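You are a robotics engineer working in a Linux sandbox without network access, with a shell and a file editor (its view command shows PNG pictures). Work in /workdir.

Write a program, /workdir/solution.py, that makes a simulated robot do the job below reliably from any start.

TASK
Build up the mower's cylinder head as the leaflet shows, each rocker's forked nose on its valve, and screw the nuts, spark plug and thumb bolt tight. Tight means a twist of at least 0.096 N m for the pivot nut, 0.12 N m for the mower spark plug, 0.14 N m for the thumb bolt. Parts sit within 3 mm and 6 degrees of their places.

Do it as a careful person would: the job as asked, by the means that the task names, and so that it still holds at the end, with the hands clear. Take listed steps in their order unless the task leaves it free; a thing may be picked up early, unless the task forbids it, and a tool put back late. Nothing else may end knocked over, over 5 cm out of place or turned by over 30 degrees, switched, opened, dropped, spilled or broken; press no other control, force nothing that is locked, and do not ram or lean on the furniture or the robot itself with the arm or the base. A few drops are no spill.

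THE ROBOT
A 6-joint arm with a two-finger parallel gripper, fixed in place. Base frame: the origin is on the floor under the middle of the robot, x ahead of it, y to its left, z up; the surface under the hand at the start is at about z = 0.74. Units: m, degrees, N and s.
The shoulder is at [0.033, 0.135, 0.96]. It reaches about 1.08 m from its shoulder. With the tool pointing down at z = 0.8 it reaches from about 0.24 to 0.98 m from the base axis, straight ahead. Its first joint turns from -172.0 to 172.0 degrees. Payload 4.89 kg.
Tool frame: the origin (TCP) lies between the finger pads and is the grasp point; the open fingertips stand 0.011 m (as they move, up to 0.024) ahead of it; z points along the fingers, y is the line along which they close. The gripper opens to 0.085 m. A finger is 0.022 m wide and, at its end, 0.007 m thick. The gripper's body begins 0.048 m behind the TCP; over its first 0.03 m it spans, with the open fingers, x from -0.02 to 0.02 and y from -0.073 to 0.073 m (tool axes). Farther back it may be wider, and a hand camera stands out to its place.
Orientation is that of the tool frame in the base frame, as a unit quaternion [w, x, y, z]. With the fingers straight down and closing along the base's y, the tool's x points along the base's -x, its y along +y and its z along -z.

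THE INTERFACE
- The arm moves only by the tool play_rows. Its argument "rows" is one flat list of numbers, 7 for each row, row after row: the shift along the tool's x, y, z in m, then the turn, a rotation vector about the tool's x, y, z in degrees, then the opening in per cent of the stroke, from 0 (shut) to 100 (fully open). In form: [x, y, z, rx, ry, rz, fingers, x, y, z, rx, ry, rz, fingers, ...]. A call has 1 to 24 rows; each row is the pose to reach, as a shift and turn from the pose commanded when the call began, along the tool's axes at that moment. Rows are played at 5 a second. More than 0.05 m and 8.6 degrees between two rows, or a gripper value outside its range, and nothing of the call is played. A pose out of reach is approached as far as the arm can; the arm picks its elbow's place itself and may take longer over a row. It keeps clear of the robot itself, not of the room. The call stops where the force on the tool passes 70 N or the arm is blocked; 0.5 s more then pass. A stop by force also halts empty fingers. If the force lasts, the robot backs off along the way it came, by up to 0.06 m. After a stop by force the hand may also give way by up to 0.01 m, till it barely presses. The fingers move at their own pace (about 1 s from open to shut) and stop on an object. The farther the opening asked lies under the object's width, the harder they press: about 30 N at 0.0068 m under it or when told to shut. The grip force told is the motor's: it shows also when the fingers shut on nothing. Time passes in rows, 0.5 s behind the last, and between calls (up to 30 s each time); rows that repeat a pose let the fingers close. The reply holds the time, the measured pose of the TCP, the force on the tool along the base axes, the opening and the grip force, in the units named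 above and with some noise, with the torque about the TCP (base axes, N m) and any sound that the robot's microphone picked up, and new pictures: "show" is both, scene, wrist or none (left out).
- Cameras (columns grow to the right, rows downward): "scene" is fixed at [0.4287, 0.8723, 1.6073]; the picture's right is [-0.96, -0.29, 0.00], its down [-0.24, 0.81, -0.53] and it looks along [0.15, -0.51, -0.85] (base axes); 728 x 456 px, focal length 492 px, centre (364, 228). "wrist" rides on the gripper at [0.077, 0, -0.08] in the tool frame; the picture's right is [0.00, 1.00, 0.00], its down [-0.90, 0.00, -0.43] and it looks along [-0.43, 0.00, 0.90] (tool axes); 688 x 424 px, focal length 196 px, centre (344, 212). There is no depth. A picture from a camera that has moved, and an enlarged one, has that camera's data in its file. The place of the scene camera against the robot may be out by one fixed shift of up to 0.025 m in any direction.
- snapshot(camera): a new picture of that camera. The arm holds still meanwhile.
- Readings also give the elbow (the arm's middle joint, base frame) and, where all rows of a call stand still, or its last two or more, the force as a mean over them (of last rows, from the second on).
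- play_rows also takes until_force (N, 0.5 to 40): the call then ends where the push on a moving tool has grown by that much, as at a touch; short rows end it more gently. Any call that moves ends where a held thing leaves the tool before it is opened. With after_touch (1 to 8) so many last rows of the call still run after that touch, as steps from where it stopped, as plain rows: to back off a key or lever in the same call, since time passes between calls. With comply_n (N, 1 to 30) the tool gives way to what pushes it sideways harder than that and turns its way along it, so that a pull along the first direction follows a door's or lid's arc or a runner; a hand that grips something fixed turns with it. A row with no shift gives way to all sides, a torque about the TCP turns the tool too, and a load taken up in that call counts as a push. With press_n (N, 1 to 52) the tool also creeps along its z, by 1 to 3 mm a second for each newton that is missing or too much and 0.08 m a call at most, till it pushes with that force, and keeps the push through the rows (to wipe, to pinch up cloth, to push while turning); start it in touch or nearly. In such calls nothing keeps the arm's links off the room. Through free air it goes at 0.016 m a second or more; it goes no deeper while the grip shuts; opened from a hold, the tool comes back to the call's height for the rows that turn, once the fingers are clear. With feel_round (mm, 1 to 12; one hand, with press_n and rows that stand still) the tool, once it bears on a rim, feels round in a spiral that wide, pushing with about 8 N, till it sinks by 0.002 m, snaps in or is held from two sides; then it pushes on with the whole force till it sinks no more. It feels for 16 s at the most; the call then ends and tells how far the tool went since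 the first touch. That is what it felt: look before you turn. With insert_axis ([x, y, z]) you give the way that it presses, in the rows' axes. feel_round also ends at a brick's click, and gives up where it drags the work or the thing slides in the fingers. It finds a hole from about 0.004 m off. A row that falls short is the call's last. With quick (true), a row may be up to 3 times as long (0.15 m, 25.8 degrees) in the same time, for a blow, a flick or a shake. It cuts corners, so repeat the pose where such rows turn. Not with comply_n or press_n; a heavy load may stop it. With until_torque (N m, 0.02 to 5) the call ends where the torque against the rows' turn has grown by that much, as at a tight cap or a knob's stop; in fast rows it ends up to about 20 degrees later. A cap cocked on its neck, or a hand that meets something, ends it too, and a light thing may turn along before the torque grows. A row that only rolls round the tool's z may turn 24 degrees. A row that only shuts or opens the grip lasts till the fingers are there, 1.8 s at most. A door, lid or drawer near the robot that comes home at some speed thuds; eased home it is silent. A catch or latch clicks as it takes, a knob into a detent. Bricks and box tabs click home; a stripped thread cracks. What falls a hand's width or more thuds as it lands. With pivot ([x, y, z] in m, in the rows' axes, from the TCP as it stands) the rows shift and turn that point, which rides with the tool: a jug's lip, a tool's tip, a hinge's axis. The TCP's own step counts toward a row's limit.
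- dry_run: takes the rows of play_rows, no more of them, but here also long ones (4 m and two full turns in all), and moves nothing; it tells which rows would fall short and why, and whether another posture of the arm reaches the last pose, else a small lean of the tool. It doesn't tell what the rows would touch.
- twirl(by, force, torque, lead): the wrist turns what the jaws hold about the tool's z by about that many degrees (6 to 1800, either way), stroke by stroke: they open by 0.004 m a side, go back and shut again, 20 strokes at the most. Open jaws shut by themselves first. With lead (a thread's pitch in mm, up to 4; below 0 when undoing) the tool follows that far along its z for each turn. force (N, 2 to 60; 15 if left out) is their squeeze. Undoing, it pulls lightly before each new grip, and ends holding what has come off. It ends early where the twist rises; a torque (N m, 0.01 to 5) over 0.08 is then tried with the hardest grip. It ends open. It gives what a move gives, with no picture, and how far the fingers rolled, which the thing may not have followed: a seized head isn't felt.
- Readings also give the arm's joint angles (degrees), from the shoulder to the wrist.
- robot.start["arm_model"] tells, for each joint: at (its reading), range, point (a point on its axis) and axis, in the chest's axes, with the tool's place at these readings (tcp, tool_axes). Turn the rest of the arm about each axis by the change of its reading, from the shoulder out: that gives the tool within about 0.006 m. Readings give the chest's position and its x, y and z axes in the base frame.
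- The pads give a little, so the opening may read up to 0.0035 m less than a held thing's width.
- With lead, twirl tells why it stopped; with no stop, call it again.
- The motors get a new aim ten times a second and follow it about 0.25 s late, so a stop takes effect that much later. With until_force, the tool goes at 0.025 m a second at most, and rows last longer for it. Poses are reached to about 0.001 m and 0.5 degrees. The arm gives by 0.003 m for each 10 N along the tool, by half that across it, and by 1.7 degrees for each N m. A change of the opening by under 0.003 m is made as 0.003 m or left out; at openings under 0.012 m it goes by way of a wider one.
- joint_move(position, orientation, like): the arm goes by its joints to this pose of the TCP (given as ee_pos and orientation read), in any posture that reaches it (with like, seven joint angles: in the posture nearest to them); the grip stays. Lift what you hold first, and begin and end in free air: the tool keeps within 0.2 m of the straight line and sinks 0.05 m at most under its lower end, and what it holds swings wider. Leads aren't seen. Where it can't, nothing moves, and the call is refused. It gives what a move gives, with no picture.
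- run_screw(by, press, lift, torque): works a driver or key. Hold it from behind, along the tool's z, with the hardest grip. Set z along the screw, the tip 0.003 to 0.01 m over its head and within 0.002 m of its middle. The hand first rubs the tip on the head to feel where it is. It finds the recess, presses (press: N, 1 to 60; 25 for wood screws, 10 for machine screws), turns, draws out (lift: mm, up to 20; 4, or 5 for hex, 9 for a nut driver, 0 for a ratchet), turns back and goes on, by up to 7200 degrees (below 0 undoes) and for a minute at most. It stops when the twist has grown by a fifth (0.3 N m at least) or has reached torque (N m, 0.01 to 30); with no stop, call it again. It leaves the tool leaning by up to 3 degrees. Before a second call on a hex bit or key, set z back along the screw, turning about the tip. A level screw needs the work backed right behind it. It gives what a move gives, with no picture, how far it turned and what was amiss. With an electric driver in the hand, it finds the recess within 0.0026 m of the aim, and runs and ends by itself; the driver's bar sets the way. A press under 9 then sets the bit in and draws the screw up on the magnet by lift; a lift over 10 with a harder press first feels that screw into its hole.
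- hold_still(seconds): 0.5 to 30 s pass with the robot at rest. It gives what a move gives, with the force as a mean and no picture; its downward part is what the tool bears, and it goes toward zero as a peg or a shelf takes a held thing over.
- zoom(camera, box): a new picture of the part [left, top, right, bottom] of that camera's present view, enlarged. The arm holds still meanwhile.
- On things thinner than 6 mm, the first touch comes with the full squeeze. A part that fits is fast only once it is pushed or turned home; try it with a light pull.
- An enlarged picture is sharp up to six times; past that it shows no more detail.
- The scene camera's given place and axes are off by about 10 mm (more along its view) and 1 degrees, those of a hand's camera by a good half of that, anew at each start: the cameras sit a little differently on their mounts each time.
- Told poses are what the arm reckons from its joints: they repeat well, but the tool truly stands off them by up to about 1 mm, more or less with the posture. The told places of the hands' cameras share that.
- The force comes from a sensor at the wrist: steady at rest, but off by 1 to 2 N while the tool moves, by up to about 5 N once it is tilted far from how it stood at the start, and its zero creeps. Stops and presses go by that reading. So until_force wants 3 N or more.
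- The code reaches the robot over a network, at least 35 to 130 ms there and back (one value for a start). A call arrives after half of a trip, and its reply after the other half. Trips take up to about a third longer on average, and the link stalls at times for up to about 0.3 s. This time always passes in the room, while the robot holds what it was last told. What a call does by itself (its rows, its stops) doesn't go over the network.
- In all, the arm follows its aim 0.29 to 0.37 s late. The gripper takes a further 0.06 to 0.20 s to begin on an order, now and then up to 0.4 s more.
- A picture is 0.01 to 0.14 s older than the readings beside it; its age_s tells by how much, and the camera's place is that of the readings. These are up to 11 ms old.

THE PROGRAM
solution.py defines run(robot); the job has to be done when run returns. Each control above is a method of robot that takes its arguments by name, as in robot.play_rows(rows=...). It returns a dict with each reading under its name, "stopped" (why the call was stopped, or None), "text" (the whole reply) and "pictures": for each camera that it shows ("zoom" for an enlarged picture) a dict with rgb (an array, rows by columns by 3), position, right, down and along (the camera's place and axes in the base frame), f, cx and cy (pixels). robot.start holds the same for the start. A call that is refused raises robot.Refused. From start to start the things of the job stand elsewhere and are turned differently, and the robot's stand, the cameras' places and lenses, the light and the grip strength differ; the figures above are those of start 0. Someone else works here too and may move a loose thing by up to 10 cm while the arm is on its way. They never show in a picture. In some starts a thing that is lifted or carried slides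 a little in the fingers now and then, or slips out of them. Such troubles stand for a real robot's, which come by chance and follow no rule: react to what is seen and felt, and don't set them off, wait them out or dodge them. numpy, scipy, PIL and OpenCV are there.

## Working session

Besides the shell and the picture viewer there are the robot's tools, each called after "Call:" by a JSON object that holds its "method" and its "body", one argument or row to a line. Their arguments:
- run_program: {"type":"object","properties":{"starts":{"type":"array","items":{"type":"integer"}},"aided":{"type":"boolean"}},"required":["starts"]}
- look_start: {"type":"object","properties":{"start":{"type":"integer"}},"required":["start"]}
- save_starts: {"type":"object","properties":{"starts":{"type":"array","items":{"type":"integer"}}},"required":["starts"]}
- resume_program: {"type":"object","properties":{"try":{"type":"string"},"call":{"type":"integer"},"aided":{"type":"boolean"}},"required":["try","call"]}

Start 0 reads:
time: 0.0
ee_pos: [0.4346, 0.2131, 1.1329]
orientation: [0.001, 0.0, 1.0, 0.0]
force: [0.0, 0.0, 0.0]
wrist_torque: [0.0, 0.0, 0.0]
width: 0.0853
grip_force: 0.1
joint angles: [11.5, -11.3, 0.0, 101.6, 90.4, 90.0, 11.5]
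elbow: [-0.023, -0.0102, 1.3771]
chest position: [-0.0002, 0.0002, 0.96]
chest axes: [[1.0, 0.0, 0.0], [0.0, 1.0, 0.0], [0.0, 0.0, 1.0]]
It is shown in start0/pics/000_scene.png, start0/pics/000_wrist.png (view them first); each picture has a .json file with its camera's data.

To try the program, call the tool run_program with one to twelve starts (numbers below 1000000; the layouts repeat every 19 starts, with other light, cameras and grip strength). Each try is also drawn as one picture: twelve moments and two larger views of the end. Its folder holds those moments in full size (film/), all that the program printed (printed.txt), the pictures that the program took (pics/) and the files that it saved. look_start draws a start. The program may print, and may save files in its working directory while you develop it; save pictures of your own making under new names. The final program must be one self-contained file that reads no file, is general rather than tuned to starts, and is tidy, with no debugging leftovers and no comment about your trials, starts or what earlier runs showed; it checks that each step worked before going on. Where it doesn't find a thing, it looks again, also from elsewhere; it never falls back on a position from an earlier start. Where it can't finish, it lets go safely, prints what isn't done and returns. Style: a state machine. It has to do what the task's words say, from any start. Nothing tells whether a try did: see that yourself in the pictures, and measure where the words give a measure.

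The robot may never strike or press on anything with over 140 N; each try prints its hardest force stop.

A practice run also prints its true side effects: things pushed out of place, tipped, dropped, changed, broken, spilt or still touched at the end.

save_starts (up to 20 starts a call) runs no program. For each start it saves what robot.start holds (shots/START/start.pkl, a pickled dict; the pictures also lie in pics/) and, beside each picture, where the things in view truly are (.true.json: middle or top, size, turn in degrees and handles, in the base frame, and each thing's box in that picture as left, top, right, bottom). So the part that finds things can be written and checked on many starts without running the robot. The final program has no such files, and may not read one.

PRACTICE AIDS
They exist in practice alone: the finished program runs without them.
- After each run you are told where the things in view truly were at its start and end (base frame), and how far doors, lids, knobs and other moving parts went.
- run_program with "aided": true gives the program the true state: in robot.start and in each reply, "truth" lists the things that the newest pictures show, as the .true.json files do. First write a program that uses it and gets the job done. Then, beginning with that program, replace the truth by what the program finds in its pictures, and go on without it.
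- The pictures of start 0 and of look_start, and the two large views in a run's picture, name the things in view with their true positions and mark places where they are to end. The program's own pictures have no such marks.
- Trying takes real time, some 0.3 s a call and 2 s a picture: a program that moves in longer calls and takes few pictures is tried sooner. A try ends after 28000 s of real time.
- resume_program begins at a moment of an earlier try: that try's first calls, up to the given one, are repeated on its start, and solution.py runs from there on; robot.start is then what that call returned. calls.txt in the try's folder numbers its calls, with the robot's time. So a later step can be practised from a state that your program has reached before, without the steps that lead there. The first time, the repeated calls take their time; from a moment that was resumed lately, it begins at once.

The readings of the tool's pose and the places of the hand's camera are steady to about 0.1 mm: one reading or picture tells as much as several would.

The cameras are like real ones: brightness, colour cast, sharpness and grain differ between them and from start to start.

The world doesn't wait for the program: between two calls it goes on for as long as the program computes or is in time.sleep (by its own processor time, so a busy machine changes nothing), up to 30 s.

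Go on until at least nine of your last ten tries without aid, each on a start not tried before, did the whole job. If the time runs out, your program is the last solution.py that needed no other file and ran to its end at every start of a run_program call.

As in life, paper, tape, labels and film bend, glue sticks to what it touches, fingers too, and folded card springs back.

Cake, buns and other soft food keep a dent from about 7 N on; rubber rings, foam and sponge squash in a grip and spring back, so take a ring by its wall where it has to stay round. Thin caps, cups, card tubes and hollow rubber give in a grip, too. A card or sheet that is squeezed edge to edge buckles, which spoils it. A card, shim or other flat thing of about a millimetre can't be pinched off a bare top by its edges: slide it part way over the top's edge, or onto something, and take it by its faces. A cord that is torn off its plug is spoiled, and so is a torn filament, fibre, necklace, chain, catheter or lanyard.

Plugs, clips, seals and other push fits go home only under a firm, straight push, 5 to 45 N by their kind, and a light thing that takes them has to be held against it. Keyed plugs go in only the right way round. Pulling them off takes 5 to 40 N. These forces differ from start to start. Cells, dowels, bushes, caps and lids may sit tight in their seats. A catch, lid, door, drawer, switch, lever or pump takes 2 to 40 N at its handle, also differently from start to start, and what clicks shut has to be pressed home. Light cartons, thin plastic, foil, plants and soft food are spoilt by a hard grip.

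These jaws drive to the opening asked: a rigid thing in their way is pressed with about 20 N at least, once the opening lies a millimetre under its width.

```bash
cd /workdir; ls -laR . | head -50; cat start0/pics/*.json; nproc; free -g; python3 -c "import cv2, scipy, numpy; print(cv2.__version__, scipy.__version__, numpy.__version__)"
```

```text
.:
total 16
drwxr-xr-x  4 agent agent 4096 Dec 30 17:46 .
drwxr-xr-x 22 root  root  4096 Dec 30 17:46 ..
drwxr-xr-x  2 agent agent 4096 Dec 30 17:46 pics
drwxr-xr-x  3 agent agent 4096 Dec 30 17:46 start0

./pics:
total 8
drwxr-xr-x 2 agent agent 4096 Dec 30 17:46 .
drwxr-xr-x 4 agent agent 4096 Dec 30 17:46 ..

./start0:
total 12
drwxr-xr-x 3 agent agent 4096 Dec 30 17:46 .
drwxr-xr-x 4 agent agent 4096 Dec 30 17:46 ..
drwxr-xr-x 2 agent agent 4096 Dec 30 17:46 pics

./start0/pics:
total 932
drwxr-xr-x 2 agent agent   4096 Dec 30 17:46 .
drwxr-xr-x 3 agent agent   4096 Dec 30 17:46 ..
-rw-r--r-- 1 agent agent    199 Jan  1  1970 000_scene.json
-rw-r--r-- 1 agent agent 477828 Jan  1  1970 000_scene.png
-rw-r--r-- 1 agent agent    190 Jan  1  1970 000_wrist.json
-rw-r--r-- 1 agent agent 458069 Jan  1  1970 000_wrist.png
{"position": [0.4287, 0.8723, 1.6073], "right": [-0.9574, -0.2887, 0.0], "down": [-0.2447, 0.8114, -0.5308], "along": [0.1532, -0.5082, -0.8475], "f": 491.6, "cx": 364.0, "cy": 228.0, "age_s": 0.022}{"position": [0.3575, 0.2132, 1.2131], "right": [0.0, 1.0, 0.0008], "down": [0.9014, -0.0003, 0.433], "along": [0.433, 0.0007, -0.9014], "f": 196.4, "cx": 344.0, "cy": 212.0, "age_s": 0.051}2
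               total        used        free      shared  buff/cache   available
Mem:               3           0           3           0           0           3
Swap:              0           0           0
4.12.0 1.16.1 2.3.5
```

View /workdir/start0/pics/000_scene.png

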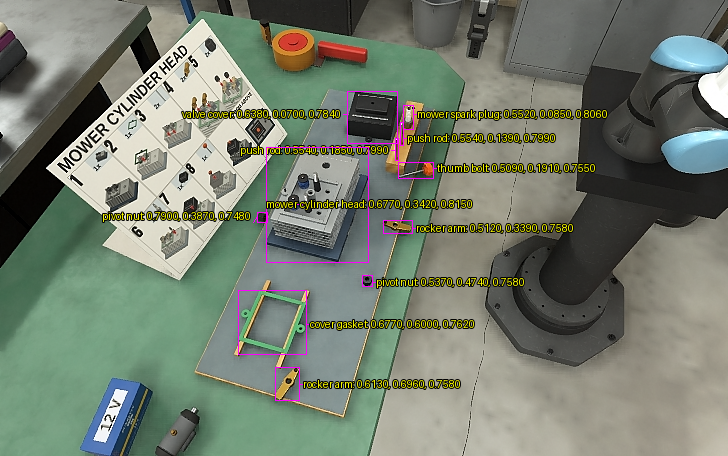

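View /workdir/start0/pics/000_wrist.png

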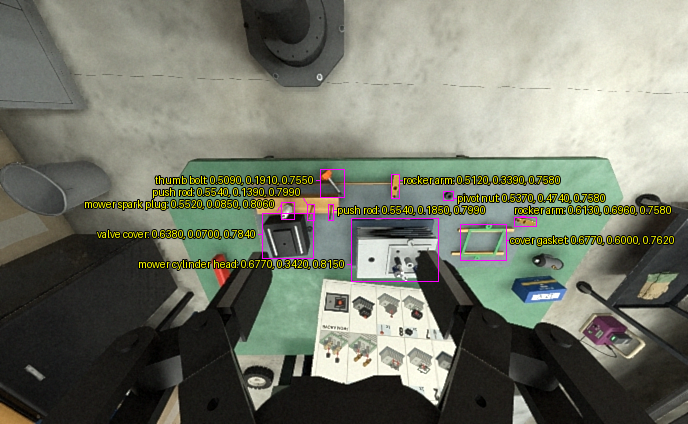

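Call:
{"method": "save_starts", "body": {
  "starts": [0,1,2,3,4,5,6,7,8,9,10,11,12,13,14,15,16,17,18]
}}

```text
shots/0: start.pkl, pics/000_scene.true.json, pics/000_wrist.true.json
shots/1: start.pkl, pics/000_scene.true.json, pics/000_wrist.true.json
shots/2: start.pkl, pics/000_scene.true.json, pics/000_wrist.true.json
shots/3: start.pkl, pics/000_scene.true.json, pics/000_wrist.true.json
shots/4: start.pkl, pics/000_scene.true.json, pics/000_wrist.true.json
shots/5: start.pkl, pics/000_scene.true.json, pics/000_wrist.true.json
shots/6: start.pkl, pics/000_scene.true.json, pics/000_wrist.true.json
shots/7: start.pkl, pics/000_scene.true.json, pics/000_wrist.true.json
shots/8: start.pkl, pics/000_scene.true.json, pics/000_wrist.true.json
shots/9: start.pkl, pics/000_scene.true.json, pics/000_wrist.true.json
shots/10: start.pkl, pics/000_scene.true.json, pics/000_wrist.true.json
shots/11: start.pkl, pics/000_scene.true.json, pics/000_wrist.true.json
shots/12: start.pkl, pics/000_scene.true.json, pics/000_wrist.true.json
shots/13: start.pkl, pics/000_scene.true.json, pics/000_wrist.true.json
shots/14: start.pkl, pics/000_scene.true.json, pics/000_wrist.true.json
shots/15: start.pkl, pics/000_scene.true.json, pics/000_wrist.true.json
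shots/16: start.pkl, pics/000_scene.true.json, pics/000_wrist.true.json
shots/17: start.pkl, pics/000_scene.true.json, pics/000_wrist.true.json
shots/18: start.pkl, pics/000_scene.true.json, pics/000_wrist.true.json
```

```bash
cd /workdir; cat > solution.py <<'EOF'
import numpy as np, pickle
from PIL import Image
def run(robot):
    s = robot.start
    print({k:(v if k!='pictures' else list(v)) for k,v in s.items()})
    print(dir(robot))
    for i,b in enumerate([[40,0,300,290],[40,100,180,240],[130,10,290,170],[100,150,240,290],[170,70,300,200],[255,140,375,270],[335,80,445,190],[230,280,330,410]]):
        r = robot.zoom(camera='scene', box=b)
        print(r['text'])
        print(r['pictures']['zoom']['rgb'].shape)
EOF
```

```text
(no output)
```

Call:
{"method": "run_program", "body": {
  "starts": [0],
  "aided": true
}}

```text
start 0: the program ran to its end; ended at 1 s after 8 calls; force stops 0; side effects: none; picture: runs/002_start0/film.png
truly, at the start (base frame, m): cover gasket middle [0.677, 0.6, 0.762], turned -90.0 degrees; push rod middle [0.554, 0.185, 0.799], turned -90.0 degrees; rocker arm middle [0.613, 0.696, 0.758], turned -14.0 degrees; push rod middle [0.554, 0.139, 0.799], turned -90.0 degrees; rocker arm middle [0.512, 0.339, 0.758], turned 90.0 degrees; valve cover middle [0.638, 0.07, 0.784], turned -174.0 degrees; pivot nut middle [0.537, 0.474, 0.758], turned -68.0 degrees; pivot nut middle [0.79, 0.387, 0.748], turned -6.0 degrees; mower spark plug middle [0.552, 0.085, 0.806], turned -90.0 degrees; thumb bolt middle [0.509, 0.191, 0.755], turned 129.0 degrees; mower cylinder head middle [0.677, 0.342, 0.815], turned -90.0 degrees
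truly, at the end (base frame, m): cover gasket middle [0.677, 0.6, 0.762], turned -90.0 degrees; push rod middle [0.554, 0.185, 0.799], turned -90.0 degrees; rocker arm middle [0.613, 0.696, 0.758], turned -14.0 degrees; push rod middle [0.554, 0.139, 0.799], turned -90.0 degrees; rocker arm middle [0.512, 0.339, 0.758], turned 90.0 degrees; valve cover middle [0.638, 0.07, 0.784], turned -174.0 degrees; pivot nut middle [0.537, 0.474, 0.758], turned -68.0 degrees; pivot nut middle [0.79, 0.387, 0.748], turned -6.0 degrees; mower spark plug middle [0.552, 0.085, 0.806], turned -90.0 degrees; thumb bolt middle [0.509, 0.191, 0.755], turned 129.0 degrees; mower cylinder head middle [0.677, 0.342, 0.815], turned -90.0 degrees
0.784], 'size': [0.1, 0.122, 0.064], 'yaw': -174.0, 'tilt': 0, 'foot_top_z': [0.752, 0.816]}, {'name': 'pivot nut', 'centre': [0.537, 0.474, 0.758], 'size': [0.017, 0.02, 0.013], 'yaw': -68.0, 'tilt': 0, 'foot_top_z': [0.752, 0.765]}, {'name': 'pivot nut', 'centre': [0.79, 0.387, 0.748], 'size': [0.017, 0.02, 0.013], 'yaw': -6.0, 'tilt': 90, 'foot_top_z': [0.74, 0.757]}, {'name': 'mower spark plug', 'centre': [0.552, 0.085, 0.806], 'size': [0.024, 0.021, 0.073], 'yaw': -90.0, 'tilt': 0, 'foot_top_z': [0.77, 0.843]}, {'name': 'thumb bolt', 'centre': [0.509, 0.191, 0.755], 'size': [0.03, 0.03, 0.076], 'yaw': 129.0, 'tilt': 92, 'foot_top_z': [0.734, 0.775]}, {'name': 'mower cylinder head', 'centre': [0.677, 0.342, 0.815], 'size': [0.215, 0.15, 0.127], 'yaw': -90.0, 'tilt': 0, 'foot_top_z': [0.752, 0.879]}], 'pictures': ['scene', 'wrist'], 'arm_model': {'at': [11.49, -11.26, 0.0, 101.56, 90.43, 89.98, 11.47], 'range': [[-170.0, 170.0], [-95.0, 112.0], [0.0, 0.0], [2.0, 164.0], [-66.0, 273.0], [-170.0, 170.0], [-175.0, 175.0]], 'point': [[0.06, 0.0, 0.0],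 [0.0325, 0.1352, 0.0], [0.0325, 0.1352, 0.0], [-0.0227, -0.0097, 0.4168], [0.3614, 0.0684, 0.4147], [0.3361, 0.1929, 0.4147], [0.4343, 0.2129, 0.315]], 'axis': [[0.0, 0.0, 1.0], [-0.1992, 0.98, 0.0], [0.0, 0.0, 0.0], [-0.1992, 0.98, 0.0], [0.1992, -0.98, 0.0], [-0.98, -0.1992, -0.0022], [0.0021, 0.0009, -1.0]], 'slides': [False, False, False, False, False, False, False], 'tcp': [0.4346, 0.213, 0.1729], 'tool_axes': [[-1.0, -0.0004, -0.0021], [-0.0004, 1.0, 0.0009], [0.0021, 0.0009, -1.0]]}}
['Refused', '__class__', '__delattr__', '__dict__', '__dir__', '__doc__', '__eq__', '__firstlineno__', '__format__', '__ge__', '__getattr__', '__getattribute__', '__getstate__', '__gt__', '__hash__', '__init__', '__init_subclass__', '__le__', '__lt__', '__module__', '__ne__', '__new__', '__reduce__', '__reduce_ex__', '__repr__', '__setattr__', '__sizeof__', '__static_attributes__', '__str__', '__subclasshook__', '__weakref__', '_answer', '_n', 'start']
1.57 times; it has an f, cx and cy of its own
(456, 728, 3)
3.26 times; it has an f, cx and cy of its own
(456, 728, 3)
2.85 times; it has an f, cx and cy of its own
(456, 728, 3)
3.26 times; it has an f, cx and cy of its own
(456, 728, 3)
3.51 times; it has an f, cx and cy of its own
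(456, 728, 3)
3.51 times; it has an f, cx and cy of its own
(456, 728, 3)
4.15 times; it has an f, cx and cy of its own
(456, 728, 3)
3.51 times; it has an f, cx and cy of its own
(456, 728, 3)
```

```bash
cd /workdir; ls -R runs/002_start0 | head -60; cat runs/002_start0/printed.txt | head -c 6000; cat runs/002_start0/calls.txt; cat shots/0/pics/000_scene.true.json
```

```text
runs/002_start0:
calls.txt
film
film.png
pics
printed.txt
solution.py

runs/002_start0/film:
00_0s.png
01_0s.png
02_0s.png
03_0s.png
04_0s.png
05_0s.png
06_1s.png
07_1s.png
08_1s.png
09_1s.png
10_1s.png
11_1s.png

runs/002_start0/pics:
000_scene.json
000_scene.png
000_wrist.json
000_wrist.png
001_zoom.json
001_zoom.png
002_zoom.json
002_zoom.png
003_zoom.json
003_zoom.png
004_zoom.json
004_zoom.png
005_zoom.json
005_zoom.png
006_zoom.json
006_zoom.png
007_zoom.json
007_zoom.png
008_zoom.json
008_zoom.png
{'stopped': None, 'text': 'time: 0.0\nee_pos: [0.4346, 0.2131, 1.1329]\norientation: [0.001, 0.0, 1.0, 0.0]\nforce: [0.0, 0.0, 0.0]\nwrist_torque: [0.0, 0.0, 0.0]\nwidth: 0.0853\ngrip_force: 0.1\njoint angles: [11.5, -11.3, 0.0, 101.6, 90.4, 90.0, 11.5]\nelbow: [-0.023, -0.0102, 1.3771]\nchest position: [-0.0002, 0.0002, 0.96]\nchest axes: [[1.0, 0.0, 0.0], [0.0, 1.0, 0.0], [0.0, 0.0, 1.0]]', 'time': 0.0, 'ee_pos': [0.4346, 0.2131, 1.1329], 'orientation': [0.001, 0.0, 1.0, 0.0], 'force': [0.0, 0.0, 0.0], 'wrist_torque': [0.0, 0.0, 0.0], 'width': 0.0853, 'grip_force': 0.1, 'joint angles': [11.5, -11.3, 0.0, 101.6, 90.4, 90.0, 11.5], 'elbow': [-0.023, -0.0102, 1.3771], 'chest position': [-0.0002, 0.0002, 0.96], 'chest axes': [[1.0, 0.0, 0.0], [0.0, 1.0, 0.0], [0.0, 0.0, 1.0]], 'truth': [{'name': 'cover gasket', 'centre': [0.677, 0.6, 0.762], 'size': [0.1, 0.122, 0.002], 'yaw': -90.0, 'tilt': 0, 'foot_top_z':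 [0.761, 0.763]}, {'name': 'push rod', 'centre': [0.554, 0.185, 0.799], 'size': [0.006, 0.006, 0.088], 'yaw': -90.0, 'tilt': 3, 'foot_top_z': [0.755, 0.843]}, {'name': 'rocker arm', 'centre': [0.613, 0.696, 0.758], 'size': [0.018, 0.058, 0.013], 'yaw': -14.0, 'tilt': 0, 'foot_top_z': [0.752, 0.764]}, {'name': 'push rod', 'centre': [0.554, 0.139, 0.799], 'size': [0.006, 0.006, 0.088], 'yaw': -90.0, 'tilt': 3, 'foot_top_z': [0.755, 0.843]}, {'name': 'rocker arm', 'centre': [0.512, 0.339, 0.758], 'size': [0.018, 0.058, 0.013], 'yaw': 90.0, 'tilt': 0, 'foot_top_z': [0.752, 0.764]}, {'name': 'valve cover', 'centre': [0.638, 0.07, 0.784], 'size': [0.1, 0.122, 0.064], 'yaw': -174.0, 'tilt': 0, 'foot_top_z': [0.752, 0.816]}, {'name': 'pivot nut', 'centre': [0.537, 0.474, 0.758], 'size': [0.017, 0.02, 0.013], 'yaw': -68.0, 'tilt': 0, 'foot_top_z': [0.752, 0.765]}, {'name': 'pivot nut', 'centre': [0.79, 0.387, 0.748], 'size': [0.017, 0.02, 0.013], 'yaw': -6.0, 'tilt': 90, 'foot_top_z': [0.74, 0.757]}, {'name': 'mower spark plug', 'centre': [0.552, 0.085, 0.806], 'size': [0.024, 0.021, 0.073], 'yaw': -90.0, 'tilt': 0, 'foot_top_z': [0.77, 0.843]}, {'name': 'thumb bolt', 'centre': [0.509, 0.191, 0.755], 'size': [0.03, 0.03, 0.076], 'yaw': 129.0, 'tilt': 92, 'foot_top_z': [0.734, 0.775]}, {'name': 'mower cylinder head', 'centre': [0.677, 0.342, 0.815], 'size': [0.215, 0.15, 0.127], 'yaw': -90.0, 'tilt': 0, 'foot_top_z': [0.752, 0.879]}], 'pictures': ['scene', 'wrist'], 'arm_model': {'at': [11.49, -11.26, 0.0, 101.56, 90.43, 89.98, 11.47], 'range': [[-170.0, 170.0], [-95.0, 112.0], [0.0, 0.0], [2.0, 164.0], [-66.0, 273.0], [-170.0, 170.0], [-175.0, 175.0]], 'point': [[0.06, 0.0, 0.0], [0.0325, 0.1352, 0.0], [0.0325, 0.1352, 0.0], [-0.0227, -0.0097, 0.4168], [0.3614, 0.0684, 0.4147], [0.3361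, 0.1929, 0.4147], [0.4343, 0.2129, 0.315]], 'axis': [[0.0, 0.0, 1.0], [-0.1992, 0.98, 0.0], [0.0, 0.0, 0.0], [-0.1992, 0.98, 0.0], [0.1992, -0.98, 0.0], [-0.98, -0.1992, -0.0022], [0.0021, 0.0009, -1.0]], 'slides': [False, False, False, False, False, False, False], 'tcp': [0.4346, 0.213, 0.1729], 'tool_axes': [[-1.0, -0.0004, -0.0021], [-0.0004, 1.0, 0.0009], [0.0021, 0.0009, -1.0]]}}
['Refused', '__class__', '__delattr__', '__dict__', '__dir__', '__doc__', '__eq__', '__firstlineno__', '__format__', '__ge__', '__getattr__', '__getattribute__', '__getstate__', '__gt__', '__hash__', '__init__', '__init_subclass__', '__le__', '__lt__', '__module__', '__ne__', '__new__', '__reduce__', '__reduce_ex__', '__repr__', '__setattr__', '__sizeof__', '__static_attributes__', '__str__', '__subclasshook__', '__weakref__', '_answer', '_n', 'start']
1.57 times; it has an f, cx and cy of its own
(456, 728, 3)
3.26 times; it has an f, cx and cy of its own
(456, 728, 3)
2.85 times; it has an f, cx and cy of its own
(456, 728, 3)
3.26 times; it has an f, cx and cy of its own
(456, 728, 3)
3.51 times; it has an f, cx and cy of its own
(456, 728, 3)
3.51 times; it has an f, cx and cy of its own
(456, 728, 3)
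4.15 times; it has an f, cx and cy of its own
(456, 728, 3)
3.51 times; it has an f, cx and cy of its own
(456, 728, 3)
1 0.1 s zoom
2 0.2 s zoom
3 0.4 s zoom
4 0.5 s zoom
5 0.7 s zoom
6 0.8 s zoom
7 1.0 s zoom
8 1.1 s zoom
{"time_s": 0.0, "things": [{"name": "cover gasket", "centre": [0.677, 0.6, 0.762], "size": [0.1, 0.122, 0.002], "yaw": -90.0, "tilt": 0, "foot_top_z": [0.761, 0.763], "box": [238, 290, 306, 354]}, {"name": "push rod", "centre": [0.554, 0.185, 0.799], "size": [0.006, 0.006, 0.088], "yaw": -90.0, "tilt": 3, "foot_top_z": [0.755, 0.843], "box": [395, 138, 398, 160]}, {"name": "rocker arm", "centre": [0.613, 0.696, 0.758], "size": [0.018, 0.058, 0.013], "yaw": -14.0, "tilt": 0, "foot_top_z": [0.752, 0.764], "box": [275, 367, 299, 400]}, {"name": "push rod", "centre": [0.554, 0.139, 0.799], "size": [0.006, 0.006, 0.088], "yaw": -90.0, "tilt": 3, "foot_top_z": [0.755, 0.843], "box": [400, 122, 403, 145]}, {"name": "rocker arm", "centre": [0.512, 0.339, 0.758], "size": [0.018, 0.058, 0.013], "yaw": 90.0, "tilt": 0, "foot_top_z": [0.752, 0.764], "box": [383, 220, 412, 233]}, {"name": "valve cover", "centre": [0.638, 0.07, 0.784], "size": [0.1, 0.122, 0.064], "yaw": -174.0, "tilt": 0, "foot_top_z": [0.752, 0.816], "box": [347, 91, 397, 143]}, {"name": "pivot nut", "centre": [0.537, 0.474, 0.758], "size": [0.017, 0.02, 0.013], "yaw": -68.0, "tilt": 0, "foot_top_z": [0.752, 0.765], "box": [362, 275, 372, 286]}, {"name": "pivot nut", "centre": [0.79, 0.387, 0.748], "size": [0.017, 0.02, 0.013], "yaw": -6.0, "tilt": 90, "foot_top_z": [0.74, 0.757], "box": [257, 212, 267, 222]}, {"name": "mower spark plug", "centre": [0.552, 0.085, 0.806], "size": [0.024, 0.021, 0.073], "yaw": -90.0, "tilt": 0, "foot_top_z": [0.77, 0.843], "box": [403, 105, 413, 129]}, {"name": "thumb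 bolt", "centre": [0.509, 0.191, 0.755], "size": [0.03, 0.03, 0.076], "yaw": 129.0, "tilt": 92, "foot_top_z": [0.734, 0.775], "box": [398, 162, 433, 178]}, {"name": "mower cylinder head", "centre": [0.677, 0.342, 0.815], "size": [0.215, 0.15, 0.127], "yaw": -90.0, "tilt": 0, "foot_top_z": [0.752, 0.879], "box": [266, 147, 368, 262]}]}
```

View /workdir/runs/002_start0/film.png

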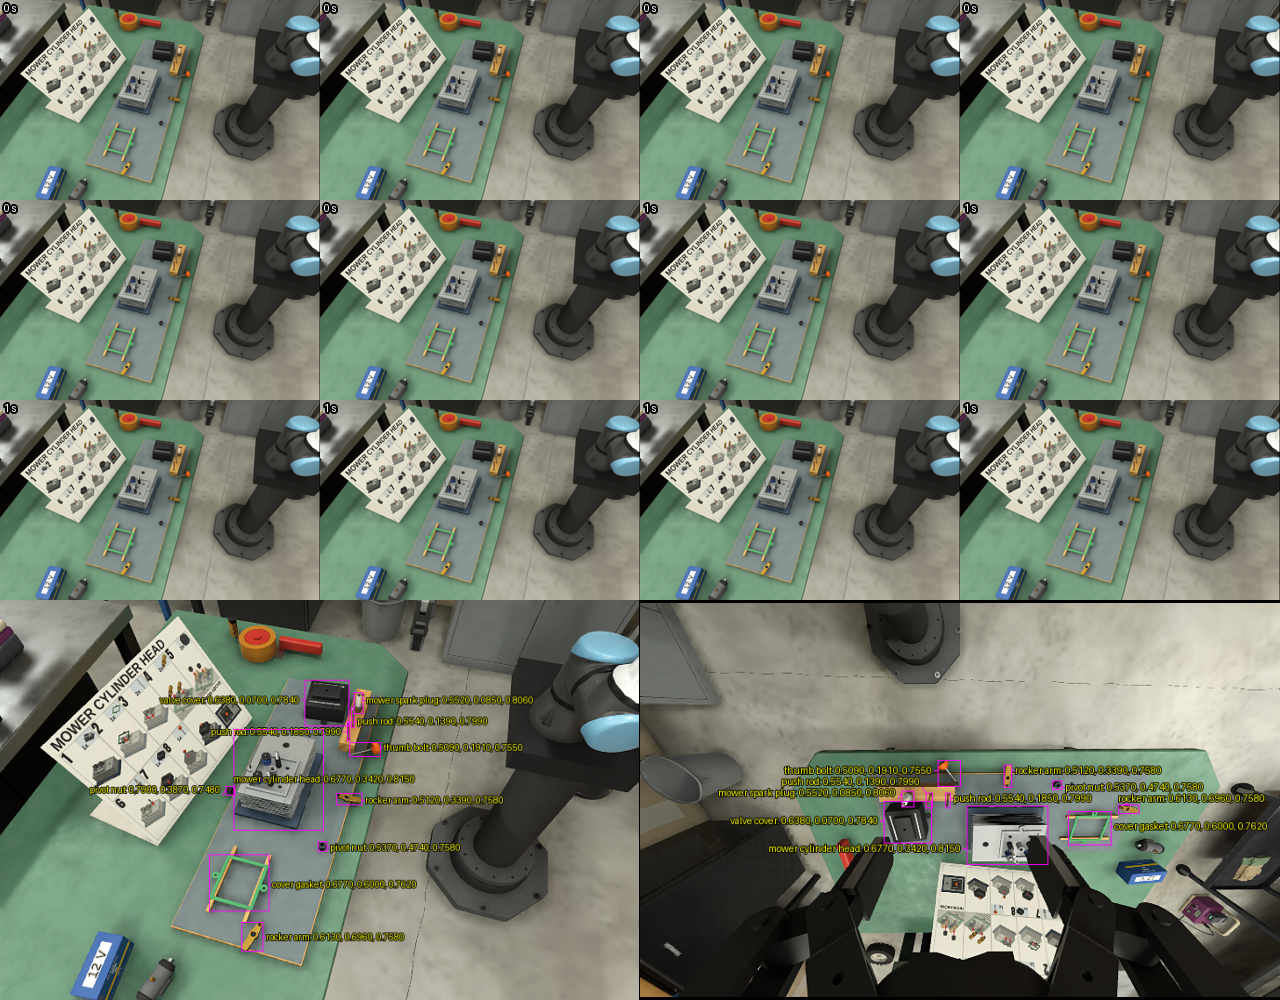

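```bash
cd /workdir; mkdir -p tools v; cat > tools/mont.py <<'EOF'
import sys
from PIL import Image, ImageDraw
def mont(files, out, cols=2, scale=1.0, label=True):
    ims=[Image.open(f).convert('RGB') if isinstance(f,str) else f for f in files]
    if scale!=1: ims=[i.resize((int(i.width*scale),int(i.height*scale)),Image.LANCZOS) for i in ims]
    w=max(i.width for i in ims);h=max(i.height for i in ims)
    rows=(len(ims)+cols-1)//cols
    M=Image.new('RGB',(w*cols,h*rows))
    for k,i in enumerate(ims):
        if label and isinstance(files[k],str):
            d=ImageDraw.Draw(i); t='/'.join(files[k].split('/')[-3:]); d.rectangle([0,0,6*len(t)+4,11],fill=(0,0,0)); d.text((2,0),t,fill=(255,255,0))
        M.paste(i,((k%cols)*w,(k//cols)*h))
    M.save(out)
if __name__=='__main__':
    mont(sys.argv[4:],sys.argv[1],int(sys.argv[2]),float(sys.argv[3]))
EOF
python3 tools/mont.py v/a.png 2 1 runs/002_start0/pics/00[2-5]_zoom.png; python3 tools/mont.py v/b.png 2 1 runs/002_start0/pics/00[1678]_zoom.png
```

```text
(no output)
```

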